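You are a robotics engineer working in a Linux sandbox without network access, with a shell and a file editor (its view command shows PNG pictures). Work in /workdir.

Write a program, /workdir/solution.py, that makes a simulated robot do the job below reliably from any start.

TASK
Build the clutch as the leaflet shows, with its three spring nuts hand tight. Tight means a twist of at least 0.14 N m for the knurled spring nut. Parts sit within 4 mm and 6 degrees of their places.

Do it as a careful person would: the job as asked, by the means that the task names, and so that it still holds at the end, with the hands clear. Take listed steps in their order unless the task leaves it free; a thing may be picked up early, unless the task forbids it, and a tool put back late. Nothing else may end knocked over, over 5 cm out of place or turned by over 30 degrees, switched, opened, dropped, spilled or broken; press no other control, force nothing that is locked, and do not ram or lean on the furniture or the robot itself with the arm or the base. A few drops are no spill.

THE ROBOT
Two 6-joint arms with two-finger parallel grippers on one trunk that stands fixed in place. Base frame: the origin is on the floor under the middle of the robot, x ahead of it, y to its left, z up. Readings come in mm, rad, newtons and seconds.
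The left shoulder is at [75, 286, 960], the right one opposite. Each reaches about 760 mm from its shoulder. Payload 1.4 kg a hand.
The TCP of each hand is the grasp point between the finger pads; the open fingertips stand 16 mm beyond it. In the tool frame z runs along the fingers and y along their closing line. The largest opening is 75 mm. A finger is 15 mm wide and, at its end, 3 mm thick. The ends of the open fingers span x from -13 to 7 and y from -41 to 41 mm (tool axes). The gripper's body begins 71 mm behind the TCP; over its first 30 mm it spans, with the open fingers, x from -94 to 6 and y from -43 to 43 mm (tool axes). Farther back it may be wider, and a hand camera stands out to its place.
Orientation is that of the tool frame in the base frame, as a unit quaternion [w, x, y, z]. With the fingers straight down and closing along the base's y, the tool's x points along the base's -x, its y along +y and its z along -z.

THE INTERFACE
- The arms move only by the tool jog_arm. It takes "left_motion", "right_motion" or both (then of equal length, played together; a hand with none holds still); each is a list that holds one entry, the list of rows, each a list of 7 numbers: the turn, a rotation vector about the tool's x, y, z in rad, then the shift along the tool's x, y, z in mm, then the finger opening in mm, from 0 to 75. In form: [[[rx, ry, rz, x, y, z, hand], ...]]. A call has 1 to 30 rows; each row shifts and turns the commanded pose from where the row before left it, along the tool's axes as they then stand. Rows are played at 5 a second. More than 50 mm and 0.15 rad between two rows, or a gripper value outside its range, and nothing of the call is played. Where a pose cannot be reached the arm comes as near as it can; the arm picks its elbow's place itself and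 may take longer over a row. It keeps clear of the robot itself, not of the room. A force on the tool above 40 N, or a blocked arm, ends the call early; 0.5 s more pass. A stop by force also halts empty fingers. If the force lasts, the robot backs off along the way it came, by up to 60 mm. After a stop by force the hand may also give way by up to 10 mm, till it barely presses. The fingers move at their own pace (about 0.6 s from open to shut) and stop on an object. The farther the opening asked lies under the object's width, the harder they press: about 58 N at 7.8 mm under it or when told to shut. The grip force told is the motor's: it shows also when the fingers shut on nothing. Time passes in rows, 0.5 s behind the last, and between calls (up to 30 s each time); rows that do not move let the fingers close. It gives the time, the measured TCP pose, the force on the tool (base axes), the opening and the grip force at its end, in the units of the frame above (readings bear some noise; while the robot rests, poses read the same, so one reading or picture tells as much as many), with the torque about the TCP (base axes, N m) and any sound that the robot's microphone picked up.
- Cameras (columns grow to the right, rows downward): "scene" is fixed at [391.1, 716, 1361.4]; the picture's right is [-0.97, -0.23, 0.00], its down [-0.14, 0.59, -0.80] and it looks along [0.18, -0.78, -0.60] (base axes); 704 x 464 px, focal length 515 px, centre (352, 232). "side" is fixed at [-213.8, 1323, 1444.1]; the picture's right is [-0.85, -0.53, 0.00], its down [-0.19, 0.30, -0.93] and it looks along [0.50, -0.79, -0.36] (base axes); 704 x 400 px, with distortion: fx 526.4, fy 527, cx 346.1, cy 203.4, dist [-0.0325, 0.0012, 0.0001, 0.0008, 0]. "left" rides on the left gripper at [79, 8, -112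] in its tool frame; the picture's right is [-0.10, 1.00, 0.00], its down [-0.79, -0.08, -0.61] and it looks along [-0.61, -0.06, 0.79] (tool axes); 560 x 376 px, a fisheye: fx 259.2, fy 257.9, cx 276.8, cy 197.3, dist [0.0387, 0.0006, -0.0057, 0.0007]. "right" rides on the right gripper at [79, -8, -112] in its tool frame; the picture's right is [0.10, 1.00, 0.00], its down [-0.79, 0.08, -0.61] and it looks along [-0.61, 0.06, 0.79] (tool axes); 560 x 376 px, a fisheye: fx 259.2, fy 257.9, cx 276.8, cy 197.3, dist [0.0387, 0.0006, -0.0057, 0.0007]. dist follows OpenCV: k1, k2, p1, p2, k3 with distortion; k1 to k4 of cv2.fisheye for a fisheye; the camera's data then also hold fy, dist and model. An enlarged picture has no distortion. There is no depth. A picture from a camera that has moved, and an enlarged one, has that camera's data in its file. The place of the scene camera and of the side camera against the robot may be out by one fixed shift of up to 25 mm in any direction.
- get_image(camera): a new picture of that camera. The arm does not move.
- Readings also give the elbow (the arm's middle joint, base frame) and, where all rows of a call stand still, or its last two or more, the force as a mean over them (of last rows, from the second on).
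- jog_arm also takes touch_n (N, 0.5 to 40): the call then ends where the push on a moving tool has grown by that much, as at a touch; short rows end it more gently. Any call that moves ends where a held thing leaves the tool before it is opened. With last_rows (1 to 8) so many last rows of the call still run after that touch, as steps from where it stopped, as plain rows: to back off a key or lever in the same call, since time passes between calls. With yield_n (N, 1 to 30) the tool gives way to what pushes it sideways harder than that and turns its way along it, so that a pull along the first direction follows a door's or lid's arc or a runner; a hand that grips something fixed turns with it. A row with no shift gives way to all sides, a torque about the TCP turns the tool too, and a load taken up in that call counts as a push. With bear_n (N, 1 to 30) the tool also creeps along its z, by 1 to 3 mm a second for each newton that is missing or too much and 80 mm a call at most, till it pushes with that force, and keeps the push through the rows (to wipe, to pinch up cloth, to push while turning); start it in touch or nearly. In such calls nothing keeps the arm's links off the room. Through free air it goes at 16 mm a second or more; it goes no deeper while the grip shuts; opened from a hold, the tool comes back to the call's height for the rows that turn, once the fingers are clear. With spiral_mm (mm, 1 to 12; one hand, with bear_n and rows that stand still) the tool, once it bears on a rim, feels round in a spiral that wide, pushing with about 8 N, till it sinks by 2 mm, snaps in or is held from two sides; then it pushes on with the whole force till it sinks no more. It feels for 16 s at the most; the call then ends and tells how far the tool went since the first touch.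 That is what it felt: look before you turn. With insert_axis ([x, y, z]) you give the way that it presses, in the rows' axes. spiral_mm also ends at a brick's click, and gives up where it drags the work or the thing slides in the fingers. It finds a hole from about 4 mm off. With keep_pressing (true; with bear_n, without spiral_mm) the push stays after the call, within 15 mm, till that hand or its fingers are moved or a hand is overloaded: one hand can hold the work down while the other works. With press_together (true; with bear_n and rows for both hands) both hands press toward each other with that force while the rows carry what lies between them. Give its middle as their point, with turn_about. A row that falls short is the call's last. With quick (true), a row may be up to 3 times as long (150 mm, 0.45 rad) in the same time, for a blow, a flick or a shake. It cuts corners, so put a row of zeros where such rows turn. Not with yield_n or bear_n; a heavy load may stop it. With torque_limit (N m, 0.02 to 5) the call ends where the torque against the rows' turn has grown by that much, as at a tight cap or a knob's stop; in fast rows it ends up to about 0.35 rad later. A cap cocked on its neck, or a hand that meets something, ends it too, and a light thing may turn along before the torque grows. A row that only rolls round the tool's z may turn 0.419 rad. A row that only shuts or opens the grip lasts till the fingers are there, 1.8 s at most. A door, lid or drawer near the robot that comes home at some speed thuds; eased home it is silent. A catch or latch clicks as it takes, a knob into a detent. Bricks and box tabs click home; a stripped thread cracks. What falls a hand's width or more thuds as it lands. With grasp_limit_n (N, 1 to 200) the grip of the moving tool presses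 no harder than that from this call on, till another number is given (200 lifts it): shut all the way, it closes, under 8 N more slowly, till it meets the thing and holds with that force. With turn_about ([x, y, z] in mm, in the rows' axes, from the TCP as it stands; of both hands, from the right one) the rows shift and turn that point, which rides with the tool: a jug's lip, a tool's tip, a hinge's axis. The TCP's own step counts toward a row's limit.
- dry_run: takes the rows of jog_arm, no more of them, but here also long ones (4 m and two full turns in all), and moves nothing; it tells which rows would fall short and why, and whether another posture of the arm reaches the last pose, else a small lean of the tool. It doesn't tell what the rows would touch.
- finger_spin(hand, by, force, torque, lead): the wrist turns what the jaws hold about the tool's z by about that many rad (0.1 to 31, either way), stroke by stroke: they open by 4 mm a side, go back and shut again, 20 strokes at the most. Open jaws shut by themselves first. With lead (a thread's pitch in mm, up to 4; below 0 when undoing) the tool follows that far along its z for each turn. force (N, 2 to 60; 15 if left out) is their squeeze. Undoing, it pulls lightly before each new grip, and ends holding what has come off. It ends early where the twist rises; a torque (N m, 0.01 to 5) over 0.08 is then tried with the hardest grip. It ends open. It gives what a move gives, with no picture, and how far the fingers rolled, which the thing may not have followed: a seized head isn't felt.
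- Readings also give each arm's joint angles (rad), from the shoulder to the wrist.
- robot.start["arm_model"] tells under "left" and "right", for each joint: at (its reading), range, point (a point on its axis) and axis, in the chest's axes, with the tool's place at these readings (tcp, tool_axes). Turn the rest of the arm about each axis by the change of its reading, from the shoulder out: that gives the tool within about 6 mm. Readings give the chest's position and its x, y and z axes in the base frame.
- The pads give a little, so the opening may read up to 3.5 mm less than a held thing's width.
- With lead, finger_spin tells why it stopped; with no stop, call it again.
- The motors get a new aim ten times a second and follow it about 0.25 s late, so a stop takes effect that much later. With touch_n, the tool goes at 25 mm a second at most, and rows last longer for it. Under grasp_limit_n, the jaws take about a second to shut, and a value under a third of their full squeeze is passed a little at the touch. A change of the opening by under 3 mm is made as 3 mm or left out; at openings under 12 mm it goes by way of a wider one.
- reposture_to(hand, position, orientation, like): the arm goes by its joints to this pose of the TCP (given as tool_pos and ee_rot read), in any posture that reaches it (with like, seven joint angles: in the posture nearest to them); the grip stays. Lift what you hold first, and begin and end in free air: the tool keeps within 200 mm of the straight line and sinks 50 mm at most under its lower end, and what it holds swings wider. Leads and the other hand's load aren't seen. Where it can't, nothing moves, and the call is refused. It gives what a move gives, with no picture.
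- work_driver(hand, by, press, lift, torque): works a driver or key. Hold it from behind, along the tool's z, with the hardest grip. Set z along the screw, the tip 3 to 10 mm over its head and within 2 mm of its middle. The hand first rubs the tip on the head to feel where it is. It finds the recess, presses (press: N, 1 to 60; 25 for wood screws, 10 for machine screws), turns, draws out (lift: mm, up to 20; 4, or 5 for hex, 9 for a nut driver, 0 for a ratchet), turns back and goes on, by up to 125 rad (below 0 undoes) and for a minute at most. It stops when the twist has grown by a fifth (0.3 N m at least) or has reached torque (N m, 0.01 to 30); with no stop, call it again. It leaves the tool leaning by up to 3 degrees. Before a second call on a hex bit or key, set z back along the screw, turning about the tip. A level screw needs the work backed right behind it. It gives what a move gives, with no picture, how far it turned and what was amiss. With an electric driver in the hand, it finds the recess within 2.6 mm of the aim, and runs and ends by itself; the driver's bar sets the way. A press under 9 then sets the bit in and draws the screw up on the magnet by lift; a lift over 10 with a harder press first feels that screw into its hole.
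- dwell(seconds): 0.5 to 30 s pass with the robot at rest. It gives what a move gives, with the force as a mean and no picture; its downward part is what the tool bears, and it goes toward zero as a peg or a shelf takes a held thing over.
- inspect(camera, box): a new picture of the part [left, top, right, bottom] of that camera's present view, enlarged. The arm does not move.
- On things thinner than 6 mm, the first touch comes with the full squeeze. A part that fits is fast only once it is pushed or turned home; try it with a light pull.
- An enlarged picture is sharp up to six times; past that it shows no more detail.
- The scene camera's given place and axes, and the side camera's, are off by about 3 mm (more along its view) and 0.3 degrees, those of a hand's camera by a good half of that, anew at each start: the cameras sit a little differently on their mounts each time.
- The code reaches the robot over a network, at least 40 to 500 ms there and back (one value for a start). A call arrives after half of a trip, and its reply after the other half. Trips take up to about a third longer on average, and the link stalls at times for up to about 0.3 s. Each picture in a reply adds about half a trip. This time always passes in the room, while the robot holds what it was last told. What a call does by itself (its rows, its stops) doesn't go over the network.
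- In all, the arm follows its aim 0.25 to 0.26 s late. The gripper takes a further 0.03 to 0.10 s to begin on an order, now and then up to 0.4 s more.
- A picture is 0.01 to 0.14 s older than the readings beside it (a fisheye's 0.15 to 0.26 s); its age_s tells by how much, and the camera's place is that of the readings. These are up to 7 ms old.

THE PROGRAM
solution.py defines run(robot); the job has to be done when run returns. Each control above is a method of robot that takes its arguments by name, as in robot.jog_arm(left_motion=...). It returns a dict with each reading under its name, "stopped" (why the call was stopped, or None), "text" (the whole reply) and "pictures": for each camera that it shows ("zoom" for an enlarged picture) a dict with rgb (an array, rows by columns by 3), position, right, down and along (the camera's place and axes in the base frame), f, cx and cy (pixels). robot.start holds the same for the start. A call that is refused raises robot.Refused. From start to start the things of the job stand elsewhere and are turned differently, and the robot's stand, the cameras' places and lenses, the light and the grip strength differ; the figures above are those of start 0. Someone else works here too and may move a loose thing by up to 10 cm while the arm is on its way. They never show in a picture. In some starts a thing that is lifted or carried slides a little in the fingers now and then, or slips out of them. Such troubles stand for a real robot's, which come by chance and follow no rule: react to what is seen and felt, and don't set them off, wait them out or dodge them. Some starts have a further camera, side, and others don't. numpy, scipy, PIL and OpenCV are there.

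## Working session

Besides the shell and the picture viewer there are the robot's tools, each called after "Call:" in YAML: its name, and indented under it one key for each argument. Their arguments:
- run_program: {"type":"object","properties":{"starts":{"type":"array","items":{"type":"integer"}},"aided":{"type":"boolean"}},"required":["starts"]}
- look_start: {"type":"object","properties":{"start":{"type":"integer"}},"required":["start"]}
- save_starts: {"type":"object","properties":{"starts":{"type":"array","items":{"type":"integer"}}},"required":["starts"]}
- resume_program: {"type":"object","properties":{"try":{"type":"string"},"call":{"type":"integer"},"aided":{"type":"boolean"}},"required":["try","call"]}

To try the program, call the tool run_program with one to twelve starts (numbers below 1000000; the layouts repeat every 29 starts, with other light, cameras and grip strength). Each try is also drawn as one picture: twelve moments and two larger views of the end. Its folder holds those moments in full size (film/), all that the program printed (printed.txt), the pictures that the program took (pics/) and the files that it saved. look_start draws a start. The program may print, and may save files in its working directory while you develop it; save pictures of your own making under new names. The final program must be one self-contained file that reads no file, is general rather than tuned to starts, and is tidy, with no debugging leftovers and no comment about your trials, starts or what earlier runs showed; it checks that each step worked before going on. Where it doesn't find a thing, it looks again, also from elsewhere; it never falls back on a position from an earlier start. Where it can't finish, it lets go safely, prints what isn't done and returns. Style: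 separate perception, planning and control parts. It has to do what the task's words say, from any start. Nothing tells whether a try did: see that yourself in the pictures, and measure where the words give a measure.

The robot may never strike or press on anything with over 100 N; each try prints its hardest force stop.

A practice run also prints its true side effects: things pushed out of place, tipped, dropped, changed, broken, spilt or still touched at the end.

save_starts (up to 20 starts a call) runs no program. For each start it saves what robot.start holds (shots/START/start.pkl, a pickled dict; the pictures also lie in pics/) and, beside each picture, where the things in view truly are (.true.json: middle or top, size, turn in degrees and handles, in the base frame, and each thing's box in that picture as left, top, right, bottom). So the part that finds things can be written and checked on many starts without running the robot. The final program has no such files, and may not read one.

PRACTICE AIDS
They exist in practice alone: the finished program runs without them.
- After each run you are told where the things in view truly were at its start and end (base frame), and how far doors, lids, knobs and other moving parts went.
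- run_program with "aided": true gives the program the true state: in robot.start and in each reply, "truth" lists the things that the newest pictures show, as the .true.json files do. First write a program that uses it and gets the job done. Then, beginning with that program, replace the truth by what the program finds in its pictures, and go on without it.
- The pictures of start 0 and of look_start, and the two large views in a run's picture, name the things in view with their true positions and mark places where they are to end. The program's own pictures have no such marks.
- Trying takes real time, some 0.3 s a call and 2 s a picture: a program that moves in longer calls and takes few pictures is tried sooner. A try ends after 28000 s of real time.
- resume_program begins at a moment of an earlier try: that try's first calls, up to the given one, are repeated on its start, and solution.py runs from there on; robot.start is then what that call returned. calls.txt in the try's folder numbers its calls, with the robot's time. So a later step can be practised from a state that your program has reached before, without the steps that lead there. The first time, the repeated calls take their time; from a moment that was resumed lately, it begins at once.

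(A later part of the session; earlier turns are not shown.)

```bash
cd /workdir && cat src/c_vision.py src/d_arm.py
```

```text
from b_shapes import *


# ======================================================================================
# PERCEPTION 1: cameras, and fitting a model's edges to a picture
# ======================================================================================
def sample(image, pixels):
    """Bilinear values of an image at an array of pixel coordinates."""
    grid = (pixels.reshape(pixels.shape[0], -1, 2) - 0.5).astype(np.float32)
    values = cv2.remap(image, grid, None, cv2.INTER_LINEAR, borderMode=cv2.BORDER_REPLICATE)
    return values.reshape(pixels.shape[:-1] + image.shape[2:])


class View:
    """A picture with its lens, the pose that was read for it and the pose that it is believed to have."""

    def __init__(self, camera, picture):
        self.camera = camera
        self.rgb = picture["rgb"]
        self.size = np.array(self.rgb.shape[1::-1])
        axes = np.array([picture["right"], picture["down"], picture["along"]]).T
        self.read_pose = frame(picture["position"], Rotation.from_matrix(axes).as_matrix())
        self.pose = self.read_pose
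        self.focal = np.array([picture["f"], picture.get("fy", picture["f"])])
        self.centre = np.array([picture["cx"], picture["cy"]])
        self.model, self.dist = picture.get("model"), picture.get("dist")
        self.blockers = []
        self.cache = {}

    @property
    def eye(self):
        return self.pose[:3, 3]

    def project(self, points, pose=None):
        q = apply(inv(self.pose if pose is None else pose), points)
        if self.model == "fisheye":
            r = np.maximum(np.hypot(q[..., 0], q[..., 1]), 1e-9)
            t = np.arctan2(r, q[..., 2])
            xy = q[..., :2] * (t * np.polyval(np.r_[self.dist[3::-1], 1], t * t) / r)[..., None]
        else:
            xy = q[..., :2] / np.maximum(q[..., 2:], 1e-3)
            if self.model:
                r2 = np.minimum((xy * xy).sum(-1, keepdims=True), 4.0)
                xy = xy * (1 + r2 * (self.dist[0] + r2 * self.dist[1]))
        return xy * self.focal + self.centre

    def ground(self, pixel, height):
        """The point at a height that shows at a pixel of an enlarged picture."""
        ray = self.pose[:3, :3] @ np.r_[(pixel - self.centre) / self.focal, 1.0]
        return self.eye + ray * (height - self.eye[2]) / min(ray[2], -0.05)

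    def covers(self, pixels, border=3):
        return ((pixels > border) & (pixels < self.size - border)).all(-1)

    def scale_at(self, point):
        """Pixels per mm at a point."""
        return self.focal[0] / max(float((point - self.eye) @ self.pose[:3, 2]), 20.0)

    def gradients(self, blur):
        if blur not in self.cache:
            image = np.log(cv2.GaussianBlur(self.rgb.astype(np.float32), (0, 0), blur) + 25)
            self.cache[blur] = [cv2.Sobel(image, cv2.CV_32F, *order, scale=blur / 8) for order in ((1, 0), (0, 1))]
        return self.cache[blur]

    def orientations(self, spread):
        """Edge directions as doubled-angle vectors, evened out for contrast and then spread."""
        key = ("orientations", spread)
        if key not in self.cache:
            gx, gy = self.gradients(1.5)
            xx, yy, xy = (gx * gx).sum(2), (gy * gy).sum(2), (gx * gy).sum(2)
            level = cv2.GaussianBlur(np.sqrt(xx + yy), (0, 0), 4.5) + 0.015
            field = np.dstack([xx - yy, 2 * xy]) / (xx + yy + level ** 2)[..., None]
            self.cache[key] = cv2.GaussianBlur(field, (0, 0), spread)
        return self.cache[key]

    def hidden(self, points, blockers=()):
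        out = np.zeros(len(points), bool)
        for shape, pose in (*self.blockers, *blockers):
            back = inv(pose)
            out[~out] = shape.hides(apply(back, points[~out]), apply(back, self.eye))
        return out

    def shows(self, points, share=1.0):
        """Whether that share of some points is in the picture and not behind a hand."""
        return np.mean(self.covers(self.project(points)) & ~self.hidden(points)) >= share

    def outline(self, shape, pose, blockers=(), coarse_only=False):
        """The visible edge points of a shape with their tangents, in the shape's frame."""
        points, tangents, coarse = shape.edges(apply(inv(pose), self.eye))
        world = apply(pose, points)
        across = np.linalg.norm(np.cross(tangents @ pose[:3, :3].T, unit(world - self.eye)), axis=1)
        seen = self.covers(self.project(world)) & (across > 0.25) & (coarse | (not coarse_only))
        seen[seen] = ~self.hidden(world[seen], [(shape, pose), *blockers])
        return points[seen], tangents[seen]

    def trace(self, points, tangents, pose):
        """Pixels and image normals of edge points."""
        pixels = self.project(apply(pose, points))
        along = unit(self.project(apply(pose, points + 0.1 * tangents)) - pixels)
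        return pixels, np.c_[-along[:, 1], along[:, 0]]

    def edge_candidates(self, pixels, normals, reach, blur):
        """For each point the offsets and strengths of the four best edges along its normal."""
        step = max(1.0, 0.7 * blur)
        offsets = np.arange(-int(reach / step) - 1, int(reach / step) + 2) * step
        gx, gy = (sample(g, pixels[:, None] + normals[:, None] * offsets[:, None]) for g in self.gradients(blur))
        across = ((gx * normals[:, :1, None] + gy * normals[:, 1:, None]) ** 2).sum(2)
        agreement = across / ((gx * gx + gy * gy).sum(2) + 1e-9)
        e = np.sqrt(across)
        before, here, after = e[:, :-2], e[:, 1:-1], e[:, 2:]
        strength = ((here > before) & (here >= after)) * here ** 2 / (here ** 2 + 0.025 ** 2) * agreement[:, 1:-1] ** 4
        refined = offsets[1:-1] + step * np.clip(0.5 * (before - after) / np.minimum(before - 2 * here + after, -1e-9),
                                                 -0.5, 0.5)
        best = np.argsort(-strength, 1)[:, :4]
        return np.take_along_axis(refined, best, 1), np.take_along_axis(strength, best, 1)


class Fit:
    """A fitted pose, the share of its edges that were found, their count and the information that they give."""

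    def __init__(self, pose, quality=0.0, count=0, information=np.zeros((6, 6)), surprise=0.0, pull=np.zeros(6)):
        self.pose, self.quality, self.count = pose, quality, count
        self.information, self.surprise, self.pull = information, surprise, pull

    @property
    def score(self):
        return self.quality - 0.002 * self.surprise


def spread(shift, turn_deg, R=np.eye(3)):
    """A pose covariance from standard deviations along and about the axes R."""
    sigma = np.r_[np.broadcast_to(shift, 3), rad(np.broadcast_to(turn_deg, 3))]
    axes = np.kron(np.eye(2), R)
    return axes @ np.diag(sigma ** 2) @ axes.T


def lever(arm):
    """Maps a small motion about one point to the same motion about that point plus arm."""
    L = np.eye(6)
    L[:3, 3:] = -skew(arm)
    return L


def slide(view, shape, pose, reach_mm, blockers=()):
    """The pose shifted across the line of sight to where the shape's main edges match best, and how well."""
    points, tangents = view.outline(shape, pose, blockers, coarse_only=True)
    if len(points) < 12:
        return pose, 0.0
    pixels, n = view.trace(points, tangents, pose)
    scale = view.scale_at(apply(pose, points.mean(0)))
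    reach = int(min(reach_mm * scale, 260)) + 1
    cells = pixels.astype(int)
    low, high = cells.min(0), cells.max(0) + 1
    pattern = np.zeros((high[1] - low[1], high[0] - low[0], 2), np.float32)
    np.add.at(pattern, tuple((cells - low).T[::-1]), np.c_[n[:, 0] ** 2 - n[:, 1] ** 2, 2 * n[:, 0] * n[:, 1]])
    field = cv2.copyMakeBorder(view.orientations(3.0), *[reach] * 4, cv2.BORDER_CONSTANT)
    match = cv2.matchTemplate(field[low[1]:high[1] + 2 * reach, low[0]:high[0] + 2 * reach], pattern, cv2.TM_CCORR)
    move = np.array(cv2.minMaxLoc(match)[3]) - reach
    return shifted(pose, view.pose[:3, :2] @ move / scale), float(match.max()) / len(points)


WIDE = ((20, 2.5, 8.0), (10, 1.5, 4.0), (6, 1.2, 2.2), (4, 1.2, 1.3))
NARROW = WIDE[1:]


def refine(views, shape, pose, prior, covariance, blockers=(), stages=NARROW):
    """Robust least squares on the distances from the shape's edges to the edges in one or more views."""
    stiffness = np.linalg.inv(covariance)
    for stage, (reach, blur, sigma) in enumerate(stages):
        if stage in (0, len(stages) - 1):
            outlines = [view.outline(shape, pose, blockers) for view in views]
        rows, offsets, strengths = [], [], []
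        for view, (points, tangents) in zip(views, outlines):
            if len(points):
                pixels, normals = view.trace(points, tangents, pose)
                world = apply(pose, points)
                slope = np.stack([((view.project(world + 0.01 * e) - pixels) * normals).sum(1) for e in np.eye(3)], 1)
                rows.append(100 * np.c_[slope, np.cross(world - pose[:3, 3], slope)])
                found = view.edge_candidates(pixels, normals, reach, blur)
                offsets.append(found[0])
                strengths.append(found[1])
        if sum(map(len, rows)) < 15:
            return Fit(pose)
        J, offsets, strengths = np.vstack(rows), np.vstack(offsets), np.vstack(strengths)
        step, to_prior = np.zeros(6), offset(prior, pose)
        for _ in range(10):
            miss = offsets - (J @ step)[:, None]
            pull = strengths * np.exp(-0.5 * (miss / sigma) ** 2)
            total = pull.sum(1)
            weight = total / (total + 0.15)
            information = (J.T * weight) @ J / (3 * sigma ** 2)
            gradient = J.T @ ((pull * miss).sum(1) / (total + 0.15)) / (3 * sigma ** 2)
            step += np.linalg.solve(information + stiffness, gradient + stiffness @ (to_prior - step))
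        pose = nudged(pose, step)
    away = offset(pose, prior)
    return Fit(pose, float(weight.mean()), len(weight), information, float(away @ stiffness @ away), stiffness @ away)


def locate(view, shape, prior, covariance, blockers=(), guesses=None, good=1.0):
    """The best fit of a shape in a view, tried from its expected pose or from several guesses."""
    reach = 3 * np.sqrt(np.linalg.eigvalsh(covariance[:3, :3])[-1])
    best = Fit(prior)
    for guess in guesses or [prior]:
        starts = [guess]
        slid = slide(view, shape, guess, reach, blockers)[0]
        if norm(slid[:3, 3] - guess[:3, 3]) * view.scale_at(guess[:3, 3]) > 3:
            starts.insert(0, slid)
        for start, stages in itertools.product(starts, (NARROW, WIDE)):
            fit = refine([view], shape, start, prior, covariance, blockers, stages)
            if fit.score > best.score:
                best = fit
            if best.score > good:
                break
        if best.score > good:
            break
    return polish(view, shape, best, prior, covariance, blockers)


def polish(view, shape, fit, prior, covariance, blockers):
    """The best of a fit and its lookalikes."""
    if not fit.count:
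        return fit
    end_on = shape is SPRING and SPRING.end_on(apply(inv(fit.pose), view.eye))
    starts = [fit.pose] + ([] if end_on else shape.lookalikes(fit.pose))
    return max((refine([view], shape, start, prior, covariance, blockers, NARROW[1:]) for start in starts),
               key=lambda other: other.score)


def scan(view, shape, centre, half, yaws, count=3):
    """The level poses around a centre at which a shape's main edges match best, the best first."""
    scale = view.scale_at(centre)
    step = max(3.0, 2.5 / scale)
    field = view.orientations(round(0.7 * step * scale))
    shifts = np.stack(np.meshgrid(*(np.arange(-h, h + 1, step) for h in half), [0.0]), -1).reshape(-1, 3)
    scores = np.zeros((len(yaws), len(shifts)))
    for row, yaw in zip(scores, yaws):
        pose = frame(centre, rot_z(yaw))
        eye = apply(inv(pose), view.eye)
        points, tangents, coarse = shape.edges(eye)
        chosen = np.flatnonzero(coarse & ~shape.hides(points, eye))
        chosen = chosen[np.linspace(0, len(chosen) - 1, 110).astype(int)]
        for first in range(0, len(shifts), 500):
            world = apply(pose, points[chosen]) + shifts[first:first + 500, None]
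            pixels = view.project(world)
            u, v = np.moveaxis(unit(view.project(world + tangents[chosen] @ pose[:3, :3].T) - pixels), -1, 0)
            found = sample(field, pixels)
            agreement = found[..., 0] * (v * v - u * u) - found[..., 1] * 2 * u * v
            row[first:first + 500] = (agreement * view.covers(pixels)).mean(1)
    poses = []
    for _ in range(count):
        which, where = np.unravel_index(scores.argmax(), scores.shape)
        poses.append(frame(centre + shifts[where], rot_z(yaws[which])))
        scores[:, np.linalg.norm(shifts - shifts[where], axis=1) < 50.0] = -1
    return poses


def ribs_offset(view, pose):
    """How far the middle of a nut's ribs lies above the nut's own middle; the plain collar is at its underside."""
    eye = apply(inv(pose), view.eye)
    if np.hypot(*eye[:2]) < 0.6 * norm(eye):
        return 0.0
    around = np.arctan2(eye[1], eye[0]) + rad(np.arange(-52.5, 52.5, 1.5))
    heights = np.linspace(-1.0, NUT.height + 1.0, 61)
    points = apply(pose, np.array([[polar(9.2, a, z) for a in around] for z in heights]))
    usable = ~view.hidden(points[::10].reshape(-1, 3)).reshape(-1, len(around)).any(0)
    if usable.sum() < 25:
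        return 0.0
    shade = np.log(sample(view.rgb[..., 1].astype(np.float32), view.project(points[:, usable])) + 10)
    waves = (shade - cv2.blur(shade, (11, 1))) @ (np.exp(24j * around[usable]) * np.hanning(usable.sum()))
    typical = waves[15:46].mean()
    ribbed = np.clip(2 * (waves / typical).real - 0.5, 0, 1)
    return float(ribbed @ heights / ribbed.sum() - NUT.height / 2)
from c_vision import *


# ======================================================================================
# ARM MODEL: kinematics, and a filter that learns how the readings err
# ======================================================================================
MOVING_JOINTS = [0, 1, 3, 4, 5, 6]


class Kinematics:
    def __init__(self, model, chest):
        self.home = np.array(model["at"])[MOVING_JOINTS]
        self.limits = np.array(model["range"])[MOVING_JOINTS].T
        self.points = apply(chest, np.array(model["point"])[MOVING_JOINTS])
        self.axes = unit(np.array(model["axis"])[MOVING_JOINTS]) @ chest[:3, :3].T
        self.tool = chest @ frame(model["tcp"], Rotation.from_matrix(np.array(model["tool_axes"]).T).as_matrix())
        self.base = self.points[0]
        mirrored = np.sign(self.axes[0, 2])
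        self.signs = np.array([mirrored, 1, 1, 1, mirrored, mirrored])
        outward, roll_axis = np.cross(self.axes[1], UP), mirrored * self.axes[5]
        wrist = self.points[5] + roll_axis * ((self.points[4] - self.points[5]) @ roll_axis)
        self.wrist, self.roll_axis = apply(inv(self.tool), wrist), roll_axis @ self.tool[:3, :3]
        self.shoulder = np.array([(self.points[1] - self.base) @ outward, self.points[1][2]])
        self.links = [norm(b - a) for a, b in zip(self.points[1:4], [*self.points[2:4], wrist])]
        self.zero = self.home - self.angles(self.tool)[0]

    def chain(self, q):
        """The tool's pose with each joint's axis and a point on it."""
        R, t = np.eye(3), np.zeros(3)
        axes, points = np.empty((6, 3)), np.empty((6, 3))
        for i in range(6):
            axes[i], points[i] = R @ self.axes[i], R @ self.points[i] + t
            R = R @ rot(self.axes[i] * (q[i] - self.home[i]))
            t = points[i] - R @ self.points[i]
        return frame(t, R) @ self.tool, axes, points

    def forward(self, q):
        return self.chain(q)[0]

    def jacobian(self, q):
        T, axes, points = self.chain(q)
        return T, np.vstack([np.cross(axes, T[:3, 3] - points).T, axes.T])

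    def angles(self, poses):
        """The angles between the links for tool poses, and the length that the arm has to spare."""
        R = poses[..., :3, :3]
        wrist, roll_axis = R @ self.wrist + poses[..., :3, 3], R @ self.roll_axis
        away = wrist - self.base
        azimuth = np.arctan2(away[..., 1], away[..., 0])
        outward = np.stack([np.cos(azimuth), np.sin(azimuth), 0 * azimuth], -1)
        side = np.cross(UP, outward)
        lean = np.arctan2(-(roll_axis * outward).sum(-1), -roll_axis[..., 2]) + np.pi
        upper, fore, last = self.links
        r = np.hypot(away[..., 0], away[..., 1]) - self.shoulder[0] - last * np.sin(lean)
        z = wrist[..., 2] - self.shoulder[1] - last * np.cos(lean)
        span = np.hypot(r, z)
        bend = np.arccos(np.clip((span ** 2 - upper ** 2 - fore ** 2) / (2 * upper * fore), -1, 1))
        rise = np.arctan2(r, z) - np.arctan2(fore * np.sin(bend), upper + fore * np.cos(bend))
        yaw_axis = unit(np.cross(side, roll_axis))
        roll = np.arctan2((np.cross(yaw_axis, R[..., 0]) * roll_axis).sum(-1), (yaw_axis * R[..., 0]).sum(-1))
        yaw = -np.arcsin(np.clip((roll_axis * side).sum(-1), -1, 1))
        angles = np.stack([azimuth, rise, bend, wrap(lean - rise - bend), yaw, roll], -1)
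        return angles * self.signs, upper + fore - span

    def solve(self, poses):
        """Joint angles for tool poses, and the length to spare (below zero where the arm is too short)."""
        angles, spare = self.angles(poses)
        return angles + self.zero, spare

    def margin(self, q, spare):
        """How far (rad) postures are from a joint's stop or from the stretched arm."""
        return np.minimum(np.minimum(q - self.limits[0], self.limits[1] - q).min(-1), spare / 150.0)

    def skeleton(self, q):
        """Points along the links and the gripper."""
        T, _, points = self.chain(q)
        path = [*points[1:4], *apply(T, [self.wrist, (-44, 0, -80), (0, 0, 0), (0, 0, -110), (85, 0, -115)])]
        return np.vstack([np.linspace(a, b, 5) for a, b in zip(path, path[1:])])


class ArmErrors:
    """How an arm's true pose departs from its reading, as a function of a parameter vector."""

    JOINT, SAG, GAIN, PLAY, BASE, TOOL, MOUNT, LOCAL = (slice(6 * i, 6 * i + 6) for i in range(8))
    SIGMA = np.r_[rad([0.7, 0.8, 1.0, 3.5, 2.5, 3.0]), rad([0.01, 0.6, 0.6, 1.5, 1.0, 0.01]), rad([0.4] * 6),
                  rad([0.1, 0.01, 0.01, 0.02, 0.08, 0.1]), [9, 7, 6], rad([0.4] * 3), [2.5] * 3, rad([0.2, 0.2, 0.5]),
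                  [2.2] * 3, rad([0.15] * 3), [0.6] * 3, rad([0.12] * 3)]
    TYPICAL = np.array([0.5, 0.6, 1.3, 0.7, 1.57, 0.0])
    TYPICAL_LOAD = np.array([0.0, -1.8, -1.1, -0.3, 0.0, 0.0])

    def __init__(self, kinematics):
        self.kinematics = kinematics
        self.posture = None

    def slack(self, x, q):
        """Roughly, the true joint angles less their readings."""
        return x[self.JOINT] + x[self.GAIN] * (q - self.TYPICAL) + x[self.SAG] * self.TYPICAL_LOAD

    def tool(self, x, q, read):
        if self.posture is None or (self.posture[0] != q).any():
            nominal, J = self.kinematics.jacobian(q)
            weight_arm = nominal[:3, :3] @ [-44.0, 0.0, -120.0]
            self.posture = q.copy(), inv(nominal), (J[2] + weight_arm[1] * J[3] - weight_arm[0] * J[4]) / 300.0
        _, back, load = self.posture
        bent = q + x[self.JOINT] + x[self.PLAY] + x[self.SAG] * load + x[self.GAIN] * (q - self.TYPICAL)
        T = self.kinematics.forward(bent) @ back @ read @ nudged(np.eye(4), x[self.TOOL])
        T = shifted(turned(T, x[self.BASE][3:], self.kinematics.base), x[self.BASE][:3])
        return nudged(T, x[self.LOCAL])


class Estimator:
    """A Kalman filter over the errors of the arms and cameras, and the poses of the fixtures and of one part."""

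    FIXED_SIGMA = np.r_[[14.0] * 3, rad([0.35] * 3)]
    THINGS = (BASKET.name, PLATE_TRAY.name, PARTS_TRAY.name, "part")

    def __init__(self, kinematics):
        self.errors = {name: ArmErrors(k) for name, k in kinematics.items()}
        sigmas = {"left": ArmErrors.SIGMA, "right": ArmErrors.SIGMA, "scene": self.FIXED_SIGMA,
                  "side": self.FIXED_SIGMA, **{thing: np.ones(6) for thing in self.THINGS}}
        ends = np.cumsum([len(s) for s in sigmas.values()])
        self.index = {name: np.arange(end - len(s), end) for (name, s), end in zip(sigmas.items(), ends)}
        self.x = np.zeros(ends[-1])
        self.P = np.diag(np.concatenate(list(sigmas.values())) ** 2)
        self.reference = {thing: np.eye(4) for thing in self.THINGS}
        self.holder = None

    def state(self, name, x=None):
        return (self.x if x is None else x)[self.index[name]]

    def tool(self, name, q, read, x=None):
        return self.errors[name].tool(self.state(name, x), q, read)

    def mount(self, name, nominal, x=None):
        return nudged(nominal, self.state(name, x)[ArmErrors.MOUNT])

    def camera(self, view, x=None):
        if view.camera in self.errors:
            return self.tool(view.camera, view.q, view.read_tool, x) @ self.mount(view.camera, view.mount, x)
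        return nudged(view.read_pose, self.state(view.camera, x))

    def local(self, thing, x=None):
        """A thing's pose in the room or, for a held part, in the tool's frame."""
        return nudged(self.reference[thing], self.state(thing, x))

    def pose(self, thing, x=None):
        if thing == "part" and self.holder:
            return self.tool(self.holder.name, self.holder.q, self.holder.read, x) @ self.local(thing, x)
        return self.local(thing, x)

    def sources(self, thing):
        return {thing, self.holder.name} if thing == "part" and self.holder else {thing}

    def jacobian(self, function, names):
        """How a pose that depends on the named groups of states moves and turns with them."""
        H, here = np.zeros((6, len(self.x))), function(self.x)
        for i in np.concatenate([self.index[name] for name in names]):
            x = self.x.copy()
            x[i] += 1e-5
            H[:, i] = small_offset(function(x), here) * 1e5
        return H

    def sighting(self, view, expected, names):
        """How the pose at which a thing shows in a view changes with the states."""
        held_still = self.camera(view)
        return self.jacobian(lambda x: held_still @ inv(self.camera(view, x)) @ expected(x), {view.camera, *names})

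    def doubt(self, view, thing):
        """The covariance of the pose at which a tracked thing, or a thing at a given pose, will show in a view."""
        if isinstance(thing, str):
            H = self.sighting(view, lambda x: self.pose(thing, x), self.sources(thing))
        else:
            H = self.sighting(view, lambda x: thing, ())
        return H @ self.P @ H.T

    def track(self, thing, pose, covariance):
        index = self.index[thing]
        self.reference[thing], self.x[index] = pose, 0.0
        self.P[index] = self.P[:, index] = 0.0
        self.loosen(thing, covariance)
        if thing == "part":
            self.holder = None

    def loosen(self, thing, covariance):
        self.P[np.ix_(self.index[thing], self.index[thing])] += covariance

    def hand_over(self, arm):
        """From now on the part rides with an arm, or (None) stays where it is."""
        index, names = self.index["part"], self.sources("part") | ({arm.name} if arm else set())

        def anew(x):
            pose = self.pose("part", x)
            return inv(self.tool(arm.name, arm.q, arm.read, x)) @ pose if arm else pose
        F = np.eye(len(self.x))
        F[index] = self.jacobian(anew, names)
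        self.reference["part"], self.holder = anew(self.x), arm
        self.x[index] = 0.0
        self.P = F @ self.P @ F.T

    def travelled(self, name, distance, joint_travel):
        """An arm's local error fades as it moves, and the play in a joint shifts as that joint turns."""
        for group, kept in ((ArmErrors.LOCAL, np.full(6, np.exp(-distance / 150.0))),
                            (ArmErrors.PLAY, np.exp(-np.abs(joint_travel) / rad(0.25)))):
            index = self.index[name][group]
            self.x[index] *= kept
            self.P[index] *= kept[:, None]
            self.P[:, index] *= kept
            self.P[index, index] += (1 - kept ** 2) * ArmErrors.SIGMA[group] ** 2

    def absorb(self, view, fit, expected, names, slack, gate=np.inf):
        """Learn from a fit that should have had the expected pose, unless it is too far off; view and fit follow."""
        spread_of_fit = np.linalg.inv(fit.information + np.diag([1e-3] * 3 + [3.0] * 3))
        relative = inv(view.pose) @ fit.pose
        pull = np.clip(spread_of_fit @ fit.pull, *np.outer([-1, 1], [5, 5, 5, 0.1, 0.1, 0.1]))
        start = self.x.copy()
        for _ in range(2):
            H = self.sighting(view, expected, names)
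            innovation = offset(self.camera(view) @ relative, expected(self.x)) + pull + H @ (self.x - start)
            weight = np.linalg.inv(H @ self.P @ H.T + spread_of_fit + slack)
            self.last_surprise = innovation @ weight @ innovation  # DEV
            if innovation @ weight @ innovation > gate:
                self.x = start
                return False
            gain = self.P @ H.T @ weight
            self.x = start + gain @ innovation
            if np.abs(innovation[:3]).max() < 3 and np.abs(innovation[3:]).max() < 0.015:
                break
        self.P = self.P - gain @ H @ self.P
        self.P = (self.P + self.P.T) / 2
        view.pose = self.camera(view)
        fit.pose = view.pose @ relative
        return True

    def see(self, view, thing, shape, fit, gate=np.inf):
        """Learn from a fit of a tracked thing. A small thing tells little about its distance and its lean."""
        sight = fit.pose[:3, 3] - view.eye
        blur = max(0.08, 0.35 / view.scale_at(fit.pose[:3, 3])) / min(shape.radius, 70.0)
        slack = spread(0.1, deg(blur))
        slack[:3, :3] += max(blur, 0.02 * (shape.radius < 30)) ** 2 * np.outer(sight, sight)
        if shape is SPRING:
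            slack += spread([0, 0, 1.5], [0, 0, 20], fit.pose[:3, :3])
        if not shape.period:
            self.reference[thing] = self.reference[thing] @ frame(R=rot_z(yaw_of(inv(self.pose(thing)) @ fit.pose)))
        return self.absorb(view, fit, lambda x: self.pose(thing, x), self.sources(thing), slack, gate)

    def see_fingers(self, view, fit):
        self.absorb(view, fit, lambda x: self.tool(view.camera, view.q, view.read_tool, x), (), spread(0.1, 0.1))
```

```bash
cd /workdir && cat src/e_world.py
```

```text
from d_arm import *
from dev import *  # DEV


# ======================================================================================
# PERCEPTION 2: what is where on the bench
# ======================================================================================
class Thing:
    def __init__(self, shape, pose):
        self.shape, self.pose = shape, pose
        self.failures, self.ribs = 0, 0.0

    @property
    def middle(self):
        return self.shape.middle(self.pose)


class World:
    """The fixtures (basket and trays), the loose parts and the parts built in so far."""

    def __init__(self, estimator):
        self.estimator = estimator
        self.fixtures, self.loose, self.built = [], [], []
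        self.followed = None

    @property
    def basket(self):
        return self.estimator.pose(BASKET.name)

    @property
    def part(self):
        return self.estimator.pose("part")

    def solids(self, but=None):
        """Shapes with their poses, all but one fixture or loose thing."""
        basket = self.basket
        return ([(shape, self.estimator.pose(shape.name)) for shape in self.fixtures if shape is not but]
                + [(shape, basket @ seat) for shape, seat in self.built]
                + [(thing.shape, self.part if thing is self.followed else thing.pose)
                   for thing in self.loose if thing is not but])

    def missing(self, shapes):
        """Those of some shapes of which not every piece is accounted for."""
        known = [thing.shape for thing in self.loose] + [shape for shape, _ in self.built]
        return [shape for shape in shapes if known.count(shape) < LEAFLET.count(shape)]

    def floor(self, point):
        """The height of the bench, tray or stand under a point."""
        for shape in self.fixtures:
            (middle, half), local = shape.boxes[0], apply(inv(self.estimator.pose(shape.name)), point)
            if (np.abs(local[:2]) < half[:2]).all():
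                return TABLE_Z + 2 * middle[2]
        return TABLE_Z

    def bench(self):
        """The corners of the part of the bench top that the job has to itself."""
        trays = [self.estimator.pose(shape.name) for shape in self.fixtures if shape is not BASKET]
        return np.vstack([apply(pose, list(itertools.product((-190, 175), (-260, 260), [0]))) for pose in trays])

    def rest_height(self, thing):
        """The height of the floor or rails on which a thing stands level, or None if it lies or leans."""
        floor, most = self.floor(thing.middle), 2.5 if thing.shape in PLATES else 8.0
        for height in (floor, TRAY_Z + 9.0)[:1 + (thing.shape in PLATES)]:
            if tilt_of(thing.pose) < rad(most) and abs(thing.pose[2, 3] - height) < 3.0:
                return height
        return None

    def follow(self, thing):
        """Have the filter track a loose thing."""
        self.unfollow()
        height, spin = self.rest_height(thing), 3.0 if thing.shape.period else 0.1
        if height is None:
            covariance = spread(3.0, 0) + spread(0, [5, 5, spin], thing.pose[:3, :3])
        else:
            thing.pose = frame([*thing.pose[:2, 3], height], rot_z(yaw_of(thing.pose)))
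            covariance = spread([3, 3, 0.25], [0.2, 0.2, spin])
        self.estimator.track("part", thing.pose, covariance)
        self.followed = thing

    def unfollow(self):
        if self.followed:
            self.followed.pose = self.part
        self.followed = self.estimator.holder = None

    def forget(self, thing):
        if thing is self.followed:
            self.unfollow()
        self.loose = [other for other in self.loose if other is not thing]

    def slip(self, shift, turn_deg):
        """The covariance of the followed part's own pose after a slip in the fingers, or a knock."""
        pose = self.estimator.local("part")
        pivot = [2.0, 0.0, 11.0] if self.estimator.holder else self.followed.shape.middle(pose)
        carry = lever(pose[:3, 3] - pivot)
        return carry @ spread(shift, turn_deg) @ carry.T

    def sight(self, view, thing, least=0.45):
        """Fit a fixture or the followed thing where it is expected in a view, and learn from that."""
        if view is None:
            return False
        estimator = self.estimator
        name, shape = ("part", thing.shape) if thing is self.followed else (thing.name, thing)
        view.pose, expected, solids = estimator.camera(view), estimator.pose(name), self.solids(but=thing)
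        doubt, guesses = estimator.doubt(view, name) + spread(0.3, 0.1 if shape.radius > 30 else 0.5), [expected]
        if shape is SPRING:
            doubt += spread(0, [0, 0, 90], expected[:3, :3])
            guesses += [expected @ frame(R=rot_z(a)) for a in rad([120, -120])]
        fit = locate(view, shape, expected, doubt, solids, guesses, good=0.62)
        if name == "part" and fit.quality < 0.62 and view.camera in estimator.errors:
            slip, holder = self.slip([2.5, 1.0, 2.5], [3, 8, 3]) if estimator.holder else self.slip(3.0, 4.0), estimator.holder
            axes = np.kron(np.eye(2), holder.pose[:3, :3] if holder else np.eye(3))
            wider = locate(view, shape, expected, doubt + axes @ slip @ axes.T, solids, guesses, good=0.62)
            fit = wider if wider.quality > fit.quality + 0.08 else fit
        seen = fit.quality > least and fit.count > 40
        note = (snap(f"{view.camera}_{shape.name}", view, [(shape, fit.pose)], blockers=solids), view.camera, shape.name.split()[-1], "q", fit.quality, fit.count, "innov", fmt(offset(shape.untwisted(fit.pose, expected), expected)))  # DEV
        if name == "part": keep(f"{note[0][1:]}_{view.camera}", view, shape=shape.name, pose=fit.pose, expected=expected, doubt=doubt, q=fit.quality, held=estimator.holder and estimator.holder.pose, solids=[(s.name, p) for s, p in solids])  # DEV
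        if seen and shape is NUT:
            thing.ribs += ribs_offset(view, fit.pose)
            note += ("ribs", thing.ribs)  # DEV
        if seen and not estimator.see(view, name, shape, fit, gate=30.0 if name == "part" else np.inf):
            note += ("SLIP %.0f" % estimator.last_surprise,)  # DEV
            estimator.loosen(name, self.slip(2.5, 5.0))
            estimator.see(view, name, shape, fit)
        log(*note, "sur %.0f" % estimator.last_surprise if seen else "UNSEEN")  # DEV
        return seen

    def recheck(self, view):
        """Fit the loose things that a view shows anew, and forget those that are no longer there."""
        for thing in list(self.loose):
            if thing is not self.followed and view.shows(thing.shape.bounds(thing.pose), 0.9):
                fit = locate(view, thing.shape, thing.pose, spread([3, 3, 1.5], 2.0), self.solids(but=thing), good=0.6)
                if fit.quality > 0.45:
                    thing.pose = fit.pose
                elif fit.count > 40:
                    log("gone", thing.shape.name, fpose(thing.pose), fit.quality)  # DEV
                    self.forget(thing)

    def discover(self, view, shape, guesses, least):
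        """Take up the best of some guesses at a fixture, if it fits well enough."""
        doubt = self.estimator.doubt(view, guesses[0]) + spread([8, 8, 0.1], [0.01, 0.01, 5])
        best = max((locate(view, shape, guess, doubt, self.solids(but=shape), good=0.5) for guess in guesses),
                   key=lambda fit: fit.quality)
        log(snap(f"{view.camera}_{shape.name}", view, [(shape, best.pose)]), "discover", view.camera, shape.name, "q", best.quality, best.count, fpose(best.pose))  # DEV
        if best.quality < least:
            return False
        level = frame([*best.pose[:2, 3], TABLE_Z], rot_z(yaw_of(best.pose)))
        self.estimator.track(shape.name, level, spread([60, 60, 0.01], [0.001, 0.001, 10]))
        self.estimator.see(view, shape.name, shape, best)
        self.fixtures += [shape] * (shape not in self.fixtures)
        return True


def silhouette(view, points):
    """The convex outline of some points as a mask of the view."""
    mask = np.zeros(view.rgb.shape[:2], np.uint8)
    ahead = points[(points - view.eye) @ view.pose[:3, 2] > 5]
    if len(ahead) > 2:
        cv2.fillConvexPoly(mask, cv2.convexHull(np.clip(view.project(ahead), -9999, 9999).astype(np.int32)), 1)
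    return mask > 0


def strength(departure):
    return np.linalg.norm(departure * np.float32([0.25, 1.3, 1.0]), axis=-1)


class Contrast:
    """Where an enlarged view departs from the bare bench and trays, leaving out what is known to stand there.

    Colours are brightness, redness and blueness on a logarithmic scale, with the bench's grey as zero."""

    WOOD = np.float32([0.0, 0.17, -0.285])

    def __init__(self, view, world):
        self.view, self.scale = view, view.scale_at(view.ground(view.size / 2, TRAY_Z))
        r, g, b = np.moveaxis(np.log(cv2.GaussianBlur(view.rgb.astype(np.float32), (0, 0), 1.2) + 6), -1, 0)
        colour = self.colour = np.dstack([g, r - g, b - g])
        known, boards = np.zeros((2, *g.shape), bool)
        for shape, pose in view.blockers:
            known |= np.any([silhouette(view, apply(pose, piece)) for piece in shape.corners[:6]], 0)
        for shape, pose in world.solids():
            pieces = [silhouette(view, apply(pose, piece)) for piece in shape.pieces]
            if isinstance(shape, Tray):
                boards |= pieces.pop(0)
            known |= np.any(pieces, 0)
        known, bench = self.grown(known, 2.0), silhouette(view, world.bench())
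        self.strength, most = np.full(g.shape, np.inf), 0
        for ground, hue in ((boards, self.WOOD), (bench & ~boards, 0.0)):
            bare = ~self.grown(~ground, 2.0) & ~known
            if bare.sum() > 500:
                typical = np.median(colour[bare], 0)
                if bare.sum() > most:
                    self.colour, most = colour - typical + hue, bare.sum()
                near = self.grown(ground, 3.0) & bench & ~known
                self.strength[near] = np.minimum(self.strength, strength(self.levelled(colour - typical, bare)))[near]
        self.strength[np.isinf(self.strength)] = 0.0

    def grown(self, mask, mm):
        return cv2.distanceTransform((~mask).astype(np.uint8), cv2.DIST_L2, 3) <= mm * self.scale

    def levelled(self, departure, bare):
        """Colours less the slow changes of light and shade on the bare ground."""
        for width, limit in ((30.0, 0.25), (10.0, 0.12)):
            weight = (bare & (np.linalg.norm(departure[..., 1:], axis=2) < limit)).astype(np.float32)[..., None]
            small = cv2.resize(np.dstack([departure * weight, weight]), None, None, 0.2, 0.2, cv2.INTER_AREA)
            total = cv2.GaussianBlur(small, (0, 0), 0.2 * width * self.scale)
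            departure = departure - cv2.resize(total[..., :3] / (total[..., 3:] + 0.01), tuple(self.view.size))
        return departure

    def kinds(self, mask):
        """The small parts that the colours in a mask allow; brass in a highlight is as pale as steel."""
        light, red, blue = self.colour[mask].T
        bluish, brassy = np.mean(blue - red > 0.18), np.mean(blue < np.minimum(-0.5, -2.0 * red))
        glaring, grey = np.mean((light > 0.15) & (red < 0.11)), np.mean((np.abs(red) < 0.12) & (blue > -0.18))
        brass = brassy > 0.15 or glaring > 0.4
        allowed = {SPRING: bluish > 0.15, CUP: brass, NUT: brass, LIFTER: grey > 0.35 and max(bluish, brassy) < 0.15}
        return [shape for shape in allowed if allowed[shape]]

    def patches(self, least=0.11):
        """The spots and possible kinds of the patches that are wide enough to be parts, the most striking first."""
        found = []
        for threshold in (2.5 * least, least):
            count, labels = cv2.connectedComponents(self.grown(~self.grown(self.strength < threshold, 2.2), 2.2).view(np.uint8))
            for patch in (labels == i for i in range(1, count)):
                if patch.sum() > 50 * self.scale ** 2 and not any((patch & other).any() for other in found):
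                    found.append(patch)
        found.sort(key=lambda patch: -np.median(self.strength[patch]))
        return [(self.view.ground(np.argwhere(patch).mean(0)[::-1] + 0.5, TRAY_Z + 8), self.kinds(patch))
                for patch in found]

    def support(self, shape, pose):
        """How well the colours bear out a small part: its outline stands out, and the strip around it does not."""
        inside = silhouette(self.view, apply(pose, shape.cloud))
        strip = self.grown(inside, 4.0) & ~self.grown(inside, 1.5)
        if not inside.any() or not strip.any() or shape not in self.kinds(inside):
            return -1.0
        return float(np.mean(self.strength[inside] > 0.14) - np.mean(self.strength[strip] > 0.2))


def rested(world, view, pixel, shape, R):
    """The pose, turned by R, in which a shape rests on the floor with its middle at a pixel."""
    pose = frame(R=R)
    middle, bottom = shape.middle(pose), apply(pose, shape.cloud)[:, 2].min()
    floor = world.floor(view.ground(pixel, TRAY_Z + middle[2] - bottom))
    return shifted(pose, view.ground(pixel, floor + middle[2] - bottom) - middle)


LYING = {CUP: 83.0, LIFTER: 73.0, SPRING: 90.0, NUT: 90.0}


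def attitudes(shape, level):
    """How a small part may rest (standing, or else lying, leaning or upside down), with the doubt in degrees."""
    spins = [rot_z(a) for a in rad([0, 90, 180, 270])] if shape is SPRING else [np.eye(3)]
    if level:
        return [(spin, 2.0) for spin in spins]
    ways = [(LYING[shape], a) for a in range(0, 180 if shape in (SPRING, NUT) else 360, 15 if shape is SPRING else 20)]
    ways += [(22.0, a) for a in range(0, 360, 60)] + [(42.0, a) for a in range(0, 360, 45) if shape is not SPRING]
    ways += [(180.0, 0)] * (shape in (CUP, LIFTER))
    return [(rot_z(rad(a)) @ rot([0, rad(tilt), 0]) @ spin, 10.0) for tilt, a in ways for spin in spins[::2]]


def identify_small(world, view, point, shapes):
    """The small part that best explains what shows at a point of a close view, with its score."""
    contrast = Contrast(view, world)
    pixel, solids, best = view.project(point), world.solids(), (0.0, None)
    for level in (True, False):
        starts = []
        for shape in shapes:
            for R, doubt in attitudes(shape, level):
                pose, match = slide(view, shape, rested(world, view, pixel, shape, R), 12.0, solids)
                starts.append((match, shape, rested(world, view, view.project(shape.middle(pose)), shape, R), doubt))
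        for shape in shapes:
            for _, _, pose, doubt in sorted((s for s in starts if s[1] is shape), key=lambda s: -s[0])[:2 if level else 5]:
                spin = 90.0 if shape is SPRING else 0.1
                covariance = spread([4, 4, 1.2 + 0.15 * doubt], 0) + spread(0, [doubt, doubt, spin], pose[:3, :3])
                fit = refine([view], shape, pose, pose, covariance, solids, WIDE)
                if fit.quality > 0.4:
                    fit = polish(view, shape, fit, pose, covariance, solids)
                score = fit.score + 0.3 * (contrast.support(shape, fit.pose) - 1) - 0.05 * (not level)
                if fit.count > 30 and score > best[0]:
                    best = score, Thing(shape, fit.pose)
        if best[0] > 0.64:
            break
    return best


def identify_plate(world, view, point, shapes):
    """The ring or plate that best explains what shows around a point of a close view, with its score."""
    best, solids = (0.0, None), world.solids()
    for shape in shapes:
        yaws = np.arange(0, shape.period, rad(4 if shape is STEEL else 7.5))
        guess = scan(view, shape, point, (12, 12), yaws, count=1)[0]
        guesses = [guess] + [turned(guess, UP * shape.period * k / 3) for k in (1, 2) if shape is STEEL]
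        leaning = [turned(shifted(guess, -4 * UP), rad(9) * heading(a)) for a in np.arange(6) * np.pi / 3]
        fit = locate(view, shape, guess, spread([5, 5, 7], [7, 7, 5]), solids, guesses + leaning, good=0.6)
        score = fit.quality - 0.1 * (shape is STEEL)
        if fit.count > 100 and score > best[0]:
            best = score, Thing(shape, fit.pose)
    return best
```

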